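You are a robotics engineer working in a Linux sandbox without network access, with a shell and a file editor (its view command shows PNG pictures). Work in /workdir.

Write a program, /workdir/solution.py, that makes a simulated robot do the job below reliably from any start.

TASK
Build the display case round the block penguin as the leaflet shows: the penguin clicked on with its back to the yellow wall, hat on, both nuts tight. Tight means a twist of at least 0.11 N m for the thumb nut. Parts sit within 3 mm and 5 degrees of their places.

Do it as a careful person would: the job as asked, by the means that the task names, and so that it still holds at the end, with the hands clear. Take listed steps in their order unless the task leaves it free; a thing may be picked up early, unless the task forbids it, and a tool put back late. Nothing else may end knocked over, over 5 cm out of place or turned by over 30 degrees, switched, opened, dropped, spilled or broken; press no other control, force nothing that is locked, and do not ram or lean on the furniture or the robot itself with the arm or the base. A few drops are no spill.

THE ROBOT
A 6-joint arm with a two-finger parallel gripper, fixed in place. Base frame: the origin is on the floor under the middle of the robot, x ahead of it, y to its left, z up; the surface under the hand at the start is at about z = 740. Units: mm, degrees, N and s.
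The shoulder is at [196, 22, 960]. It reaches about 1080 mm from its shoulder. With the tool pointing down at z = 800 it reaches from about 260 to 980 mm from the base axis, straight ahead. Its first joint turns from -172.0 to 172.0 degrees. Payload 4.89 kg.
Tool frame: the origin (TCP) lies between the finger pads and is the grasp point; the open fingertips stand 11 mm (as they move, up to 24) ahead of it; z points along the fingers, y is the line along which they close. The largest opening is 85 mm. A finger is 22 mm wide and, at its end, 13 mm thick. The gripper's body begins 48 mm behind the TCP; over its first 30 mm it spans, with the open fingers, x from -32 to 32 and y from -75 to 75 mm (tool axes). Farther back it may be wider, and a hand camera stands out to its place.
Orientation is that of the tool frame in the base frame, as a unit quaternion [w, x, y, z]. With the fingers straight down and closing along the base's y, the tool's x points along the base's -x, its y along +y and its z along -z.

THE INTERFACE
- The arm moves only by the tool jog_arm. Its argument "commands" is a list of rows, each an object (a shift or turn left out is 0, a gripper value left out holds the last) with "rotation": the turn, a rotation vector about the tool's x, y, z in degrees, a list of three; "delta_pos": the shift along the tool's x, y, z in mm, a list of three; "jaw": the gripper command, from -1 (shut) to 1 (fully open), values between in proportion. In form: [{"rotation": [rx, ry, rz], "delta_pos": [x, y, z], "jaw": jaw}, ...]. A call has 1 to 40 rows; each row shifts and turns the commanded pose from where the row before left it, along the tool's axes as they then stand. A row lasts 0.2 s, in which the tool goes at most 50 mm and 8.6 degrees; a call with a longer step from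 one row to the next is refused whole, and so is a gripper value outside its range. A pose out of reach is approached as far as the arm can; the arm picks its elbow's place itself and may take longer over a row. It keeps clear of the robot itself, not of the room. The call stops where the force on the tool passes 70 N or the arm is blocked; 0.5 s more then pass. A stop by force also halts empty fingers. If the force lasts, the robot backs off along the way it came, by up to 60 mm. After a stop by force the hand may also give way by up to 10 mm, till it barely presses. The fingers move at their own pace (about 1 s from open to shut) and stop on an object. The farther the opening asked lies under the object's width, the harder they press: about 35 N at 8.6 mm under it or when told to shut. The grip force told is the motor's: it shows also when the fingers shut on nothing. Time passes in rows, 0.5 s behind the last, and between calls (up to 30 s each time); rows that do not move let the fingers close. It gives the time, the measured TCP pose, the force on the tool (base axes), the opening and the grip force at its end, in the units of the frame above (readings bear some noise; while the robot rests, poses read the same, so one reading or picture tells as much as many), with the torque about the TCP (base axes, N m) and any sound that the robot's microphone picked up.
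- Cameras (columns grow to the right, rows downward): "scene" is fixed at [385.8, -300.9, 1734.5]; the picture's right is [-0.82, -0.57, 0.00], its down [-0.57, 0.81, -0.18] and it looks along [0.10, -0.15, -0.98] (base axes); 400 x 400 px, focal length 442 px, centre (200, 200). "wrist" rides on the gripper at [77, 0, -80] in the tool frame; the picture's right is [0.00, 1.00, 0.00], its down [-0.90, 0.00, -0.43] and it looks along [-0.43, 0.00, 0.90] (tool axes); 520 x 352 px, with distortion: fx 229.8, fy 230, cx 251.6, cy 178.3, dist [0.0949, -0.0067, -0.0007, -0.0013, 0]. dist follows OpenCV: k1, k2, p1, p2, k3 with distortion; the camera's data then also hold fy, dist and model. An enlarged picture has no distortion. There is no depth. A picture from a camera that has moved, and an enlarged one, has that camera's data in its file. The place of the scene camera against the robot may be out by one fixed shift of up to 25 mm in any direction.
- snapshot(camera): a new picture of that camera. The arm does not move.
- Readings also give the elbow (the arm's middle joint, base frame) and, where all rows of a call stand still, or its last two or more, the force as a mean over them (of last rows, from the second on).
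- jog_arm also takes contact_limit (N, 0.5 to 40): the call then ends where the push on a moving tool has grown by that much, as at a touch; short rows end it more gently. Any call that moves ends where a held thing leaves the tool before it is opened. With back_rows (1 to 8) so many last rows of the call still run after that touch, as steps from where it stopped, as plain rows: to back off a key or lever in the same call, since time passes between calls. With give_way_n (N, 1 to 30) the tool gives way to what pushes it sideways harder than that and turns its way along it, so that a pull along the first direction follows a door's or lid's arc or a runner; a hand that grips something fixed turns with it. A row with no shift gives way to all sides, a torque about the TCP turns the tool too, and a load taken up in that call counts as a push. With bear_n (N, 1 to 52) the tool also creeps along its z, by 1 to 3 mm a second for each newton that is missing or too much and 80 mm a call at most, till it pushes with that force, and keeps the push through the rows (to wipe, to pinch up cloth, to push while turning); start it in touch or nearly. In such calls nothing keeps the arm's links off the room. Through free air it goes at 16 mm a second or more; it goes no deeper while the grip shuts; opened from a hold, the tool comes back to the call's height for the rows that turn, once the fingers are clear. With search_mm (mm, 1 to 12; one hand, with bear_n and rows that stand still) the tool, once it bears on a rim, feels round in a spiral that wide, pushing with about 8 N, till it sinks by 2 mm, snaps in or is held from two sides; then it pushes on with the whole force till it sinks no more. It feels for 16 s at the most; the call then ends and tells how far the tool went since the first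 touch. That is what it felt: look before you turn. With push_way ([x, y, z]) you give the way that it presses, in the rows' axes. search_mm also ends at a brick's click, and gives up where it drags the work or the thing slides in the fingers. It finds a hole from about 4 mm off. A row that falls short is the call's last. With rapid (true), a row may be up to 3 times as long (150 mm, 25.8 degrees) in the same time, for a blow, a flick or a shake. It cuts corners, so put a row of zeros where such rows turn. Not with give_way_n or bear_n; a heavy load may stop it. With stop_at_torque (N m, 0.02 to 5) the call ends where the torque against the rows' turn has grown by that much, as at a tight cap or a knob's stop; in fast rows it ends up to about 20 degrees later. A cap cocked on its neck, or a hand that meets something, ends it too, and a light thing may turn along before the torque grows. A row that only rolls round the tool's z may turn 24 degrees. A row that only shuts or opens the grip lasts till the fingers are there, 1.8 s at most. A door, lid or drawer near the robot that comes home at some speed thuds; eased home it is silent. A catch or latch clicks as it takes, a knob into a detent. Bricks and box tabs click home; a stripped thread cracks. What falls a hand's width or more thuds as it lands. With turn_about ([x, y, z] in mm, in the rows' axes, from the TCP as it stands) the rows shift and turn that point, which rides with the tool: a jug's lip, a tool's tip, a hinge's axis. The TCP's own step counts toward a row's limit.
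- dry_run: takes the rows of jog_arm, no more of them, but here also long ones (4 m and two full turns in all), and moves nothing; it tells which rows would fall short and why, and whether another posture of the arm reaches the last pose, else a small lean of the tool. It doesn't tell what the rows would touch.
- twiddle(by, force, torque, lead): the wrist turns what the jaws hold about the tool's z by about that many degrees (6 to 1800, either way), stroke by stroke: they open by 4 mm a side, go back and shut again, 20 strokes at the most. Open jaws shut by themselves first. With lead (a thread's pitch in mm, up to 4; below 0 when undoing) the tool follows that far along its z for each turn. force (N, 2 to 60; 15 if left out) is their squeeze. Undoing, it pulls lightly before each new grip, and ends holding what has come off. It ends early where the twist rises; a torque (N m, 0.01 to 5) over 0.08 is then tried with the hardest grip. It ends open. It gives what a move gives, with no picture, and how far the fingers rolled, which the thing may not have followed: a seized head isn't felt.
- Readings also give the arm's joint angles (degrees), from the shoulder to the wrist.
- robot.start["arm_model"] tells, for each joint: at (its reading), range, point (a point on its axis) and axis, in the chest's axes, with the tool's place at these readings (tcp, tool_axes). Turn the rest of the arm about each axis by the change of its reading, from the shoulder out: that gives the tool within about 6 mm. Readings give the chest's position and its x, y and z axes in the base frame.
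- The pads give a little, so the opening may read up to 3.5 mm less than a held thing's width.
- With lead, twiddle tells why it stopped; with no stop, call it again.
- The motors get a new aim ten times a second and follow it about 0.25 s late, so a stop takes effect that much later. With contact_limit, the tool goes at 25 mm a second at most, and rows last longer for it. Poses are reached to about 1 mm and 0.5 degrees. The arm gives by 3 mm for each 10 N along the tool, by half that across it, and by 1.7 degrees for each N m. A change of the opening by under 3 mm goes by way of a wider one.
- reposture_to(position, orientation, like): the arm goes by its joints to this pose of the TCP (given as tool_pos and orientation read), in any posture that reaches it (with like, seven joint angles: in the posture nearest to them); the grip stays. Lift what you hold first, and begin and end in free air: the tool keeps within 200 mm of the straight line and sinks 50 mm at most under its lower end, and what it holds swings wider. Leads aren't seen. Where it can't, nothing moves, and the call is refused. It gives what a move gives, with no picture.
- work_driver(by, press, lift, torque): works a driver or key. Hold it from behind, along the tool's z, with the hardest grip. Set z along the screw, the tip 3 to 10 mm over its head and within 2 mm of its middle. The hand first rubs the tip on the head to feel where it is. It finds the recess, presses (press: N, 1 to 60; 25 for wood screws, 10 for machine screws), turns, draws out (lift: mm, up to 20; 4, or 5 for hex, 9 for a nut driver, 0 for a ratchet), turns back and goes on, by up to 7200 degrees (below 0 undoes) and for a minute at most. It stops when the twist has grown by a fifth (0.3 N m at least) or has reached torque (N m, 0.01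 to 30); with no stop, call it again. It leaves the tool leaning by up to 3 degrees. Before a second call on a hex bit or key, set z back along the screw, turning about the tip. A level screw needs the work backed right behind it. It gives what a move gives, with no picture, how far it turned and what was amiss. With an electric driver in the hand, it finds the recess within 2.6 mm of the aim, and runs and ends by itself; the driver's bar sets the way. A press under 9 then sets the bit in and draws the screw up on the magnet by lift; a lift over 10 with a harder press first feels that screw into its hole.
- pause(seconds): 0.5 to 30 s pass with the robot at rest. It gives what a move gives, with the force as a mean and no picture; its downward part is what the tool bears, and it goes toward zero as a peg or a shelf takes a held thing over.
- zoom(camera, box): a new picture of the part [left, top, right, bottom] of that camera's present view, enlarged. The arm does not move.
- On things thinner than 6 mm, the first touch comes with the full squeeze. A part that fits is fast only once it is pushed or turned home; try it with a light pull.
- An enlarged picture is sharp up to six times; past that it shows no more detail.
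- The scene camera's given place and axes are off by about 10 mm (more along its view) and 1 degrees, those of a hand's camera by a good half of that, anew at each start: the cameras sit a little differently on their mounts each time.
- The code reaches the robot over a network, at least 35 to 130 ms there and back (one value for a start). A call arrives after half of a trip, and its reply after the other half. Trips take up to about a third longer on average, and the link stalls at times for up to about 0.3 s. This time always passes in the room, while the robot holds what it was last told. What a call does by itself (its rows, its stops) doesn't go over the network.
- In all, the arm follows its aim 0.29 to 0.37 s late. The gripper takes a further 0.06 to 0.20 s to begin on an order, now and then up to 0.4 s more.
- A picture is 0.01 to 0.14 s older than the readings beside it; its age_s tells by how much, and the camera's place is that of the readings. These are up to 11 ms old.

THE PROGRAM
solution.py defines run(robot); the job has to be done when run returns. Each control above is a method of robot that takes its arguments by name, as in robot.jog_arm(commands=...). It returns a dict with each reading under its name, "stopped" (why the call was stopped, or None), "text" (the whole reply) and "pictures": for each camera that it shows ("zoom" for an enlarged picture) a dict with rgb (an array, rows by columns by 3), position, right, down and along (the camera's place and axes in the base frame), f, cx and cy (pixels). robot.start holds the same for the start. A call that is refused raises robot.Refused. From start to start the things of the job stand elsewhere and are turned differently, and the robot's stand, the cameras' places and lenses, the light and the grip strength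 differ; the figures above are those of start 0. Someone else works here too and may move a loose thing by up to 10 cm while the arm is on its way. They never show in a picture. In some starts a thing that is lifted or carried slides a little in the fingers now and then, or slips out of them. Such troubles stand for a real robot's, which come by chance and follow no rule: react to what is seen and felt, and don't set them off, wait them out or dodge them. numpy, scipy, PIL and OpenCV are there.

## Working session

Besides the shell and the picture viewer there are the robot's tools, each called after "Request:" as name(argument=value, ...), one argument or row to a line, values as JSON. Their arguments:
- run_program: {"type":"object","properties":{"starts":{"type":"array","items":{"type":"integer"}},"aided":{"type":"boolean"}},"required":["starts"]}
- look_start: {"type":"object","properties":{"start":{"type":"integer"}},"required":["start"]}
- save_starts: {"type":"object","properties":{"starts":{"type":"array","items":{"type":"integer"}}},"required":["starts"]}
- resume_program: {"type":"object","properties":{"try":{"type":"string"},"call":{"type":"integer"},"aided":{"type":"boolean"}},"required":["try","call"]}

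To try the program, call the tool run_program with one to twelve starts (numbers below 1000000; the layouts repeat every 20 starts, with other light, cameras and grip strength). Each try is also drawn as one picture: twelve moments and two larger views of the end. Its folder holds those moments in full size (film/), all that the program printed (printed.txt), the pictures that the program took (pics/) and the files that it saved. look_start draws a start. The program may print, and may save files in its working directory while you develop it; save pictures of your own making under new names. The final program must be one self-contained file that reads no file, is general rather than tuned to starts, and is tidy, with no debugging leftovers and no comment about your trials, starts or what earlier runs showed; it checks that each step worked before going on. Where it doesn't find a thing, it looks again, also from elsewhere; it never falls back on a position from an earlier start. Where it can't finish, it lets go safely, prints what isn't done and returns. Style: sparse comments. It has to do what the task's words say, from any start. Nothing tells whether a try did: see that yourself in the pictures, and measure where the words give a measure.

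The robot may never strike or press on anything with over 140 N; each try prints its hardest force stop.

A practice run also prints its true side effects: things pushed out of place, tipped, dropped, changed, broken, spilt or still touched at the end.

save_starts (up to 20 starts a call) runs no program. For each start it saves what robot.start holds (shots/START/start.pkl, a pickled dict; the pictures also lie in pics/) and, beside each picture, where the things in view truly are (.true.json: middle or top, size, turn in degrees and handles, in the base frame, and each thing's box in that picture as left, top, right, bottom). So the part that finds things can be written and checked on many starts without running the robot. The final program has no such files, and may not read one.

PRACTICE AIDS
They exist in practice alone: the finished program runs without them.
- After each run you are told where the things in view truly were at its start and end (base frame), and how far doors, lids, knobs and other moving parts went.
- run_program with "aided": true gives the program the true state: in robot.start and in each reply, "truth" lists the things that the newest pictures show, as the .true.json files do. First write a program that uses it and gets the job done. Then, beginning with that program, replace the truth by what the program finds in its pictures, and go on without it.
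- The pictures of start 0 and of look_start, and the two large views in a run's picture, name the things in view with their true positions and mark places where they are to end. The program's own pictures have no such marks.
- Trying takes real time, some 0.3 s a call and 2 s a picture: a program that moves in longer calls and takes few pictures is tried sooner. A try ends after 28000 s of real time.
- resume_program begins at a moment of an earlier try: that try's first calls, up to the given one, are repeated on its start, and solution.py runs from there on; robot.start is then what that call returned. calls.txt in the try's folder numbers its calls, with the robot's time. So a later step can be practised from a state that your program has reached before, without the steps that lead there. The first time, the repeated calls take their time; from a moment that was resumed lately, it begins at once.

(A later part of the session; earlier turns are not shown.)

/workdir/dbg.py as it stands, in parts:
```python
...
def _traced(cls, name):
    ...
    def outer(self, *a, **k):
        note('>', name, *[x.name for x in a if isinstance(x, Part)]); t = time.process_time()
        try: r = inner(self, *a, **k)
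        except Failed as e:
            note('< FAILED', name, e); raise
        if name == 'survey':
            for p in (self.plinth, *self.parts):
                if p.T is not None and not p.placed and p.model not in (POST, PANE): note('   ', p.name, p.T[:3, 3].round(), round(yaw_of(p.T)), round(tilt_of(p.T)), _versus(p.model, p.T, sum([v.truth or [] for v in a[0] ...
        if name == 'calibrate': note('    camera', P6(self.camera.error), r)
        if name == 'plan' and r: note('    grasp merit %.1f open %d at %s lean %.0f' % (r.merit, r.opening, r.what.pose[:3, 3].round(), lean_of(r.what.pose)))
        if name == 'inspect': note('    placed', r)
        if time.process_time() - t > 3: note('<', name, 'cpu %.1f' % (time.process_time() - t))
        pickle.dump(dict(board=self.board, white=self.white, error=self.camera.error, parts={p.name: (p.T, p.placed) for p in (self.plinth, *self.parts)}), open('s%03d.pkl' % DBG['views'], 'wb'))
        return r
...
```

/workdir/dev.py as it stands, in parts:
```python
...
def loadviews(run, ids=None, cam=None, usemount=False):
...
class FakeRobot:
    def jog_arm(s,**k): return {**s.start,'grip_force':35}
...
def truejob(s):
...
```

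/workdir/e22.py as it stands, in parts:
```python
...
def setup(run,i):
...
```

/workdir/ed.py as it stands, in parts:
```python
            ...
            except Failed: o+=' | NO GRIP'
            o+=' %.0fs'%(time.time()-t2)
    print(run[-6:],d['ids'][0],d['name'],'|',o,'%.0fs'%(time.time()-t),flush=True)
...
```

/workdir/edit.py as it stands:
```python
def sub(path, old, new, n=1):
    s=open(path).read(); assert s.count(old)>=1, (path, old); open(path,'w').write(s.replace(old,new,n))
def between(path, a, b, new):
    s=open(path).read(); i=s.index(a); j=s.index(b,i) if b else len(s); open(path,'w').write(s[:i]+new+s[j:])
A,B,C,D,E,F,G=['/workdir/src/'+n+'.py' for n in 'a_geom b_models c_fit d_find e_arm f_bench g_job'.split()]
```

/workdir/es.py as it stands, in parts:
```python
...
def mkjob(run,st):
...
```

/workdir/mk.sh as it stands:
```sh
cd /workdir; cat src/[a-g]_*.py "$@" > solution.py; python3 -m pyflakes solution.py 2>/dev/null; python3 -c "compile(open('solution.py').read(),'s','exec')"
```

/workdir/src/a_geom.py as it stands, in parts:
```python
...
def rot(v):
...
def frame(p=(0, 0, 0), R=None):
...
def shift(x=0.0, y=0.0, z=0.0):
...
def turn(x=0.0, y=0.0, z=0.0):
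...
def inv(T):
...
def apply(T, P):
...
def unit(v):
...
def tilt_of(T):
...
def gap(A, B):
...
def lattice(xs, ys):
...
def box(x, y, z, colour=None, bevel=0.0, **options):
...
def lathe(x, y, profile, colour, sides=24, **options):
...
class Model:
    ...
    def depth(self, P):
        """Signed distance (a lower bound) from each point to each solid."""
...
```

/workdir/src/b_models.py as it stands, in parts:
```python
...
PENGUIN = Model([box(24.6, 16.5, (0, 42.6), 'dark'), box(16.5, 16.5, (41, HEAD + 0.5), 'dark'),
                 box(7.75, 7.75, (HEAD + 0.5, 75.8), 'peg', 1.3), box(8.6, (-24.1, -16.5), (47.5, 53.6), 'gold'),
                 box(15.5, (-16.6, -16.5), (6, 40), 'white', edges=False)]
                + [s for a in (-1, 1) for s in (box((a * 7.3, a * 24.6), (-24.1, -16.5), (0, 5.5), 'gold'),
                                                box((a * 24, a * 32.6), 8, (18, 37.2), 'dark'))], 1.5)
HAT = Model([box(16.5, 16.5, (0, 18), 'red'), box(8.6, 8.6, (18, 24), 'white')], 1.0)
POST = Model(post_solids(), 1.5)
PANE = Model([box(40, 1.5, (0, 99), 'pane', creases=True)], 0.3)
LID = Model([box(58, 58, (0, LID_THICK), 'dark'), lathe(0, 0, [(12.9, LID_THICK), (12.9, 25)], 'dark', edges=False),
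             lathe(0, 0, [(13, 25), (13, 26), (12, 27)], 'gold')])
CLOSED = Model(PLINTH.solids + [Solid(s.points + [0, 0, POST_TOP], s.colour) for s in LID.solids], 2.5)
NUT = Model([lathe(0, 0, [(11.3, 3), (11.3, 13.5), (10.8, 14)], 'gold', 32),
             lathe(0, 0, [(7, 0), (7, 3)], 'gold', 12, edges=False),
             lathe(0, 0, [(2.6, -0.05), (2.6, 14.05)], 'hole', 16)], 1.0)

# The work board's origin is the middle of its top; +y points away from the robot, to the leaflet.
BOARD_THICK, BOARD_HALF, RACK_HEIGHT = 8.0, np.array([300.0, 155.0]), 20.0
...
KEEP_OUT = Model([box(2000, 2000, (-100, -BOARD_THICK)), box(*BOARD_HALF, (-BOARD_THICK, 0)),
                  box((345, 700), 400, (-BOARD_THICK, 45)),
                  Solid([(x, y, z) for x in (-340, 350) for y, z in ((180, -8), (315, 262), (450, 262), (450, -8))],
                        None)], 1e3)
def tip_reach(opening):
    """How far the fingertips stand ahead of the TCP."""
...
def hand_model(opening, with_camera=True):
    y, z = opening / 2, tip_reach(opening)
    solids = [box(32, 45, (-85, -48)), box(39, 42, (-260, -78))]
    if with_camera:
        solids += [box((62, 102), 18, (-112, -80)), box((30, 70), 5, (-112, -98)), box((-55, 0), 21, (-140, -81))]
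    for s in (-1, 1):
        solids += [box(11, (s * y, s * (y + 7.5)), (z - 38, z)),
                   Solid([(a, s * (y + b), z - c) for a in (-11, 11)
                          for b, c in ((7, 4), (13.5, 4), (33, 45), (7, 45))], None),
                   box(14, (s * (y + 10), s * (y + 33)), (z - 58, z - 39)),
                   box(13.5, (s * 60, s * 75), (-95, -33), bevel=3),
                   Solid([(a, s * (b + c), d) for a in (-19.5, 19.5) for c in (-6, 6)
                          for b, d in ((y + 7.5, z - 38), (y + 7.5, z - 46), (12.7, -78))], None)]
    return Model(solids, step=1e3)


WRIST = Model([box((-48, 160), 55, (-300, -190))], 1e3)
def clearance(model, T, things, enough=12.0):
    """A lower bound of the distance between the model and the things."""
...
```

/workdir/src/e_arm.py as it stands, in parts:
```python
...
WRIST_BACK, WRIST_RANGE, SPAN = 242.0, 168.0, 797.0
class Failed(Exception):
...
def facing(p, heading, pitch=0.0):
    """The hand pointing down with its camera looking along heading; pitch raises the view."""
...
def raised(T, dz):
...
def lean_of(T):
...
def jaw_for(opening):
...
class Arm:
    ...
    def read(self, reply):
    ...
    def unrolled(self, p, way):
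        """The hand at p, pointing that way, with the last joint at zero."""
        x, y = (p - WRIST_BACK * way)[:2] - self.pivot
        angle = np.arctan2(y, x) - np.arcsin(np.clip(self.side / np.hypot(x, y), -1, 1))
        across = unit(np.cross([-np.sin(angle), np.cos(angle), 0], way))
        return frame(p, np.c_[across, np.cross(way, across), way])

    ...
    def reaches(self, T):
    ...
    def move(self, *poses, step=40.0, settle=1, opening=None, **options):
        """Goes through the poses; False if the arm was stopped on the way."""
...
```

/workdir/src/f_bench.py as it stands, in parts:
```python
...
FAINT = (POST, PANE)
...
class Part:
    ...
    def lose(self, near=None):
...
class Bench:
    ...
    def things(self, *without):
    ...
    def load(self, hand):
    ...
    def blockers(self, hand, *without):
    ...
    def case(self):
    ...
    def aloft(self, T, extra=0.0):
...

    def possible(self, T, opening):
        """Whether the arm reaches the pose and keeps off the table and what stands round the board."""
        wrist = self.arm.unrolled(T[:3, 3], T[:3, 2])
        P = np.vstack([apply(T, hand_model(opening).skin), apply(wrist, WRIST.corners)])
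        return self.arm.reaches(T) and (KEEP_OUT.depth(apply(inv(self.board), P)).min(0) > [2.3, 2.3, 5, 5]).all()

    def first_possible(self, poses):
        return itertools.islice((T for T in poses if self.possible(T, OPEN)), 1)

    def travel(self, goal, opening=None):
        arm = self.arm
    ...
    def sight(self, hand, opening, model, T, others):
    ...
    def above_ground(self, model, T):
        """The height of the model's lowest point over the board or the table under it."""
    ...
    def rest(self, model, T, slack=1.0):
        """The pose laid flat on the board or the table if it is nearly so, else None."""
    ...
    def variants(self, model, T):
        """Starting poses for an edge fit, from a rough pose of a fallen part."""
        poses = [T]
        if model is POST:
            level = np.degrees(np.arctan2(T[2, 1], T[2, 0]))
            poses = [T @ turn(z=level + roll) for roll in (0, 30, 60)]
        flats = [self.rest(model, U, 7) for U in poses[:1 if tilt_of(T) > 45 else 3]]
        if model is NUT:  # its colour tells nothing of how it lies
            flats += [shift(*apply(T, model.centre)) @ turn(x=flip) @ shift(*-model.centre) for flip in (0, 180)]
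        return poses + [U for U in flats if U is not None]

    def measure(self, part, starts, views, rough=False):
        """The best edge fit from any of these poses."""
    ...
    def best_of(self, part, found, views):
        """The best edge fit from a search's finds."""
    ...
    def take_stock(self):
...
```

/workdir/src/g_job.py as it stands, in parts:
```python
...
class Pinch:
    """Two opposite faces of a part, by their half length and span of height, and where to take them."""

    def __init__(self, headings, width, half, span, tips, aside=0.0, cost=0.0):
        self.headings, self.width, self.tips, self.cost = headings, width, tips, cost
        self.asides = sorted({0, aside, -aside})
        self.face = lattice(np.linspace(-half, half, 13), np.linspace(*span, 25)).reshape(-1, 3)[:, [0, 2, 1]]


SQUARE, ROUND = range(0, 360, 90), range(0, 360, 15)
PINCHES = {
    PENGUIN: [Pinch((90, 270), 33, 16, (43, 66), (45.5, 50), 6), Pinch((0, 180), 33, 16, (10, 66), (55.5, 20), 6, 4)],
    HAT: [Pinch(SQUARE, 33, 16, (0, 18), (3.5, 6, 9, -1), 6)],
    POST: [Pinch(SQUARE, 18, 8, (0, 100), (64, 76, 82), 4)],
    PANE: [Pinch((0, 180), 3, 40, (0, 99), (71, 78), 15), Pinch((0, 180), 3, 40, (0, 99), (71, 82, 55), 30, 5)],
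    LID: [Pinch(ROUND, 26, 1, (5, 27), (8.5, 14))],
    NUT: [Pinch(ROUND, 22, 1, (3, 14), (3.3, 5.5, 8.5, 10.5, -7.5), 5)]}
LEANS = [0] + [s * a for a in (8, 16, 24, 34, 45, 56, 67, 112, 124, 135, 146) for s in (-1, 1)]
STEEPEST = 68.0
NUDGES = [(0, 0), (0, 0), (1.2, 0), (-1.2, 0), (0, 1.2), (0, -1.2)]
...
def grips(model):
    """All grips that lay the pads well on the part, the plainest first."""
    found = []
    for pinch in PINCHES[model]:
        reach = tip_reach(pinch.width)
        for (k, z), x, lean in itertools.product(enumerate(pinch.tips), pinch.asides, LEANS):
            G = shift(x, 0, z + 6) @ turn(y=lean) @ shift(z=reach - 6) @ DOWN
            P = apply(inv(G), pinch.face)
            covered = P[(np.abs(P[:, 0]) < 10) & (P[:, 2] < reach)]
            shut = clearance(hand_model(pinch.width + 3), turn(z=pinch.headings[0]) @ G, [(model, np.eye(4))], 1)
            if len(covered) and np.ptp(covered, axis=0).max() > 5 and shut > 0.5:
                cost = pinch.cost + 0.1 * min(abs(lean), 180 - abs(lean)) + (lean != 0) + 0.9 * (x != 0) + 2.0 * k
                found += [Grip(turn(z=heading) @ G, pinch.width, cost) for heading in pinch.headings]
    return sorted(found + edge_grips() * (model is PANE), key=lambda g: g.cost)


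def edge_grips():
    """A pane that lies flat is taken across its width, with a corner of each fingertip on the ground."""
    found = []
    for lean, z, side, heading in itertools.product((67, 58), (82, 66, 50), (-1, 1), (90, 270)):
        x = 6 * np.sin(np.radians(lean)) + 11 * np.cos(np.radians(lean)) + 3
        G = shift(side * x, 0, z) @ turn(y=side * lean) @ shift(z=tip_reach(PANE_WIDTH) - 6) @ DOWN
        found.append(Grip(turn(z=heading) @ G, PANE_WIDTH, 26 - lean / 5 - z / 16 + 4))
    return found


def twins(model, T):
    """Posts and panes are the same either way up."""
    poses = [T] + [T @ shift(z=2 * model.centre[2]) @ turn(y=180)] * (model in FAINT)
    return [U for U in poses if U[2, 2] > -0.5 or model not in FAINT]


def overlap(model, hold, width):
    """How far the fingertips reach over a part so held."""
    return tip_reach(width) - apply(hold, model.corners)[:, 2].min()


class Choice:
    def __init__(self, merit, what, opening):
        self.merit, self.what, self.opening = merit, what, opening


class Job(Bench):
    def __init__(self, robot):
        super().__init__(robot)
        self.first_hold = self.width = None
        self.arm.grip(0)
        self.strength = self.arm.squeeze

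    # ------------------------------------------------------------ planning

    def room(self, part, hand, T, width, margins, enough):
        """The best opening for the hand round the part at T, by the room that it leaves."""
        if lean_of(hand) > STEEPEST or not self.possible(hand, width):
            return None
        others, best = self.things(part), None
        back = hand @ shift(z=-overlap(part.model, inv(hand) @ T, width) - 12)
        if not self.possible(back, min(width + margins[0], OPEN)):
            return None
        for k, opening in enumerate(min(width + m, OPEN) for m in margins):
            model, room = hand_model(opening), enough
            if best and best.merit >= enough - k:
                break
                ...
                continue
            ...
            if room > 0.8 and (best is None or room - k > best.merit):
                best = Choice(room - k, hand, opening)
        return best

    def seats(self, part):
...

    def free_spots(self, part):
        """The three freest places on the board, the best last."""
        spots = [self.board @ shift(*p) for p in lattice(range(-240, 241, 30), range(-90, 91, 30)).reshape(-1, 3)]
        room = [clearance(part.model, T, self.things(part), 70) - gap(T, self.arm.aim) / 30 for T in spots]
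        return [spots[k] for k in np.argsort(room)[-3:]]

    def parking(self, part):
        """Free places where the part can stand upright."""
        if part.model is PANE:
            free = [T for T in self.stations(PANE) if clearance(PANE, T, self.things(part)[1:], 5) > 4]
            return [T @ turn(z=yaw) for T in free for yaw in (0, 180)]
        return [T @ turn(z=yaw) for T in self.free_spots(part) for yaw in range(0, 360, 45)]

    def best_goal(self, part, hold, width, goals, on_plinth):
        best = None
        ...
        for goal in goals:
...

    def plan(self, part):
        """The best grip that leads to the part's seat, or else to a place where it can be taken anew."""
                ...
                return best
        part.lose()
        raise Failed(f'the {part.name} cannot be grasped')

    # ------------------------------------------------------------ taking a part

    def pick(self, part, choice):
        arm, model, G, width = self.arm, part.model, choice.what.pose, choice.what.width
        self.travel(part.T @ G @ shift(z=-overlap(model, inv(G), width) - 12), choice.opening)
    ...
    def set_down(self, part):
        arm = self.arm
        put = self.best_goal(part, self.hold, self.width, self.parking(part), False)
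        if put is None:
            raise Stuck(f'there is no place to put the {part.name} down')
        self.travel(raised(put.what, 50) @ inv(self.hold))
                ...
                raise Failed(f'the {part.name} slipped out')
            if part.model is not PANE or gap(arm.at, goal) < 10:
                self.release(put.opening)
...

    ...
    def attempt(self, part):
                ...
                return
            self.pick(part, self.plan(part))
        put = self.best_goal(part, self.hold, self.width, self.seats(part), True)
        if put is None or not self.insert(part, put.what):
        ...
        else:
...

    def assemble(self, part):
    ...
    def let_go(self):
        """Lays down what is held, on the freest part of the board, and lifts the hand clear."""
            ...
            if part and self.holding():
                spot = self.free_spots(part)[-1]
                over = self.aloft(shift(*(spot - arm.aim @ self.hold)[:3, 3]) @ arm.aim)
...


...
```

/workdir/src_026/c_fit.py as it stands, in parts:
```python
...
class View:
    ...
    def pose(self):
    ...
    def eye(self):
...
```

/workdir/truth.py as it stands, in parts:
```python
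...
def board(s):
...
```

View /workdir/v/a.png

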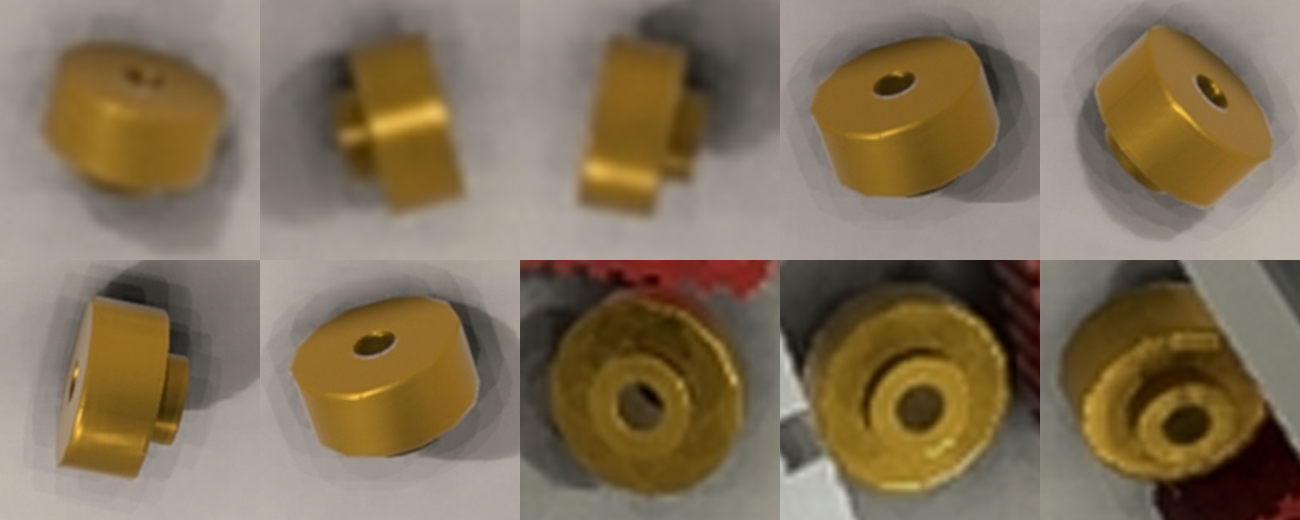

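```bash
cd /workdir && export OMP_NUM_THREADS=1 && python3 - <<'E'
from edit import *
between(B,"NUT = Model(","# The work board's",'''NUT = Model([lathe(0, 0, [(11.2, 4), (11.2, 14)], 'gold', 32),
             lathe(0, 0, [(5.6, 0), (5.6, 4)], 'gold', creases=True),
             lathe(0, 0, [(2.6, -0.05), (2.6, 14.05)], 'hole', creases=True)], 1.0)

''')
sub(F,"""            flats += [shift(*apply(T, model.centre)) @ turn(x=flip) @ shift(*-model.centre) for flip in (0, 180)]
""","""            flats += [shift(*apply(T, [0, 0, 9])) @ U @ shift(z=-9)
                      for U in (np.eye(4), turn(x=180), frame(R=T[:3, :3]) @ turn(x=180))]
""")
sub(G,"""tips, aside=0.0, cost=0.0):""","""tips, asides=(), cost=0.0):""")
sub(G,"sorted({0, aside, -aside})","[0] + [s * x for x in asides for s in (-1, 1)]")
between(G,"PINCHES = {","LEANS =",'''PINCHES = {
    PENGUIN: [Pinch((90, 270), 33, 16, (43, 66), (45.5, 50), [6]),
              Pinch((0, 180), 33, 16, (10, 66), (55.5, 20), [6], 4)],
    HAT: [Pinch(SQUARE, 33, 16, (0, 18), (3.5, 6, 9, -1), [6])],
    POST: [Pinch(SQUARE, 18, 8, (0, 100), (64, 76, 82), [4])],
    PANE: [Pinch((0, 180), 3, 40, (0, 99), (71, 78), [15]), Pinch((0, 180), 3, 40, (0, 99), (71, 82, 55), [30], 5)],
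    LID: [Pinch(ROUND, 26, 1, (5, 27), (8.5, 14))],
    NUT: [Pinch(ROUND, 22, 1, (4, 14), (3.3, 5.5, 9.2, -7.2), [2.6, 5])]}
''')
between(G,"def twins(","def overlap(",'''def twins(model, T):
    """The poses that look alike: posts and panes are the same either way up, and a nut all round."""
    if model is NUT and 45 < tilt_of(T) < 135:
        return [T @ turn(z=np.degrees(np.arctan2(T[2, 1], T[2, 0])))]
    flipped = T @ shift(z=2 * model.centre[2]) @ turn(y=180)
    return [U for U in (T, flipped) if U[2, 2] > -0.5] if model in FAINT else [T]


''')
sub(G,"""        part.lose()
        raise Failed(f'the {part.name} cannot be grasped')""","""        part.lose()
        raise Failed(f'the {part.name} cannot be grasped')""")
E
cat > e24.py <<'E'
from e22 import *
def show(j,p,vs,T0):
    o=''
    for T in j.variants(NUT,T0):
        f=j.measure(p,[T],vs,True);o+=' | %.2f/%d t%.0f e%.1f g%.1f'%(f.share,f.count,tilt_of(f.T),err(p,vs,f.T)[0],j.above_ground(NUT,f.T))
    print(o);p.T=j.best_of(p,[(0,T0)],vs).T;t=time.time()
    try:
        c=j.plan(p);print('   plan lean %.0f/%.0f'%(lean_of(p.T@c.what.pose),lean_of(c.what.pose)),c.merit,time.time()-t)
    except Failed: print('   NO GRIP')
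for run,i in (('023_start3',51),('023_start3',58),('023_start4',51),('023_start5',47),('023_start8',51)):
    j,p,vs=setup(run,i);show(j,p,vs,p.T)
run='027_start34';st=pickle.load(open(f'runs/{run}/s101.pkl','rb'))
T0=[pickle.load(open(f,'rb'))['parts']['right nut'][0] for f in sorted(glob.glob(f'runs/{run}/s1*.pkl'))];T0=[T for T in T0 if T is not None][0]
for ids in ([97,98,99],[100,101],[105,106]):
    j=mkjob(run,st);p=j.parts[-1];p.fallen=True;vs=loadviews(run,ids,usemount=True);j.arm.aim=vs[0].hand;show(j,p,vs,T0)
E
timeout 570 python3 e24.py
```

```text
 | 0.91/298 t0 e1.0 g0.2 | 0.89/291 t0 e1.0 g0.2 | 0.74/180 t0 e1.1 g0.1 | 0.91/297 t0 e1.1 g0.2 | 0.74/180 t0 e1.1 g0.1
   NO GRIP
 | 0.96/315 t0 e0.5 g0.1 | 0.94/307 t0 e0.5 g0.1 | 0.95/311 t0 e0.5 g0.1 | 0.69/288 t7 e4.9 g3.7 | 0.69/286 t6 e4.7 g3.6
   plan lean 0/0 12.791832910775774 0.6980922222137451
 | 0.96/315 t0 e0.5 g0.0 | 0.96/315 t0 e0.4 g0.0 | 0.95/313 t0 e0.4 g0.0 | 0.74/310 t12 e4.3 g1.8 | 0.76/316 t12 e4.3 g1.8
   plan lean 0/0 12.847506400126871 1.8132154941558838
 | 0.96/315 t0 e1.2 g0.0 | 0.98/319 t0 e1.2 g0.0 | 0.98/320 t0 e1.2 g-0.0 | 0.75/312 t4 e4.6 g3.7 | 0.76/317 t4 e4.6 g3.8
   plan lean 0/0 12.852673196591656 0.5545663833618164
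 | 0.95/293 t0 e1.0 g0.0 | 0.94/290 t0 e1.0 g0.0 | 0.93/287 t0 e1.0 g0.0 | 0.72/267 t8 e4.7 g3.1 | 0.71/265 t8 e4.6 g3.0
   plan lean 0/0 12.877139610847635 0.3772571086883545Traceback (most recent call last):
  File "/workdir/e24.py", line 13, in <module>
    T0=[pickle.load(open(f,'rb'))['parts']['right nut'][0] for f in sorted(glob.glob(f'runs/{run}/s1*.pkl'))];T0=[T for T in T0 if T is not None][0]
                                                                                                                 ~~~~~~~~~~~~~~~~~~~~~~~~~~~~~~~~^^^
IndexError: list index out of range
```

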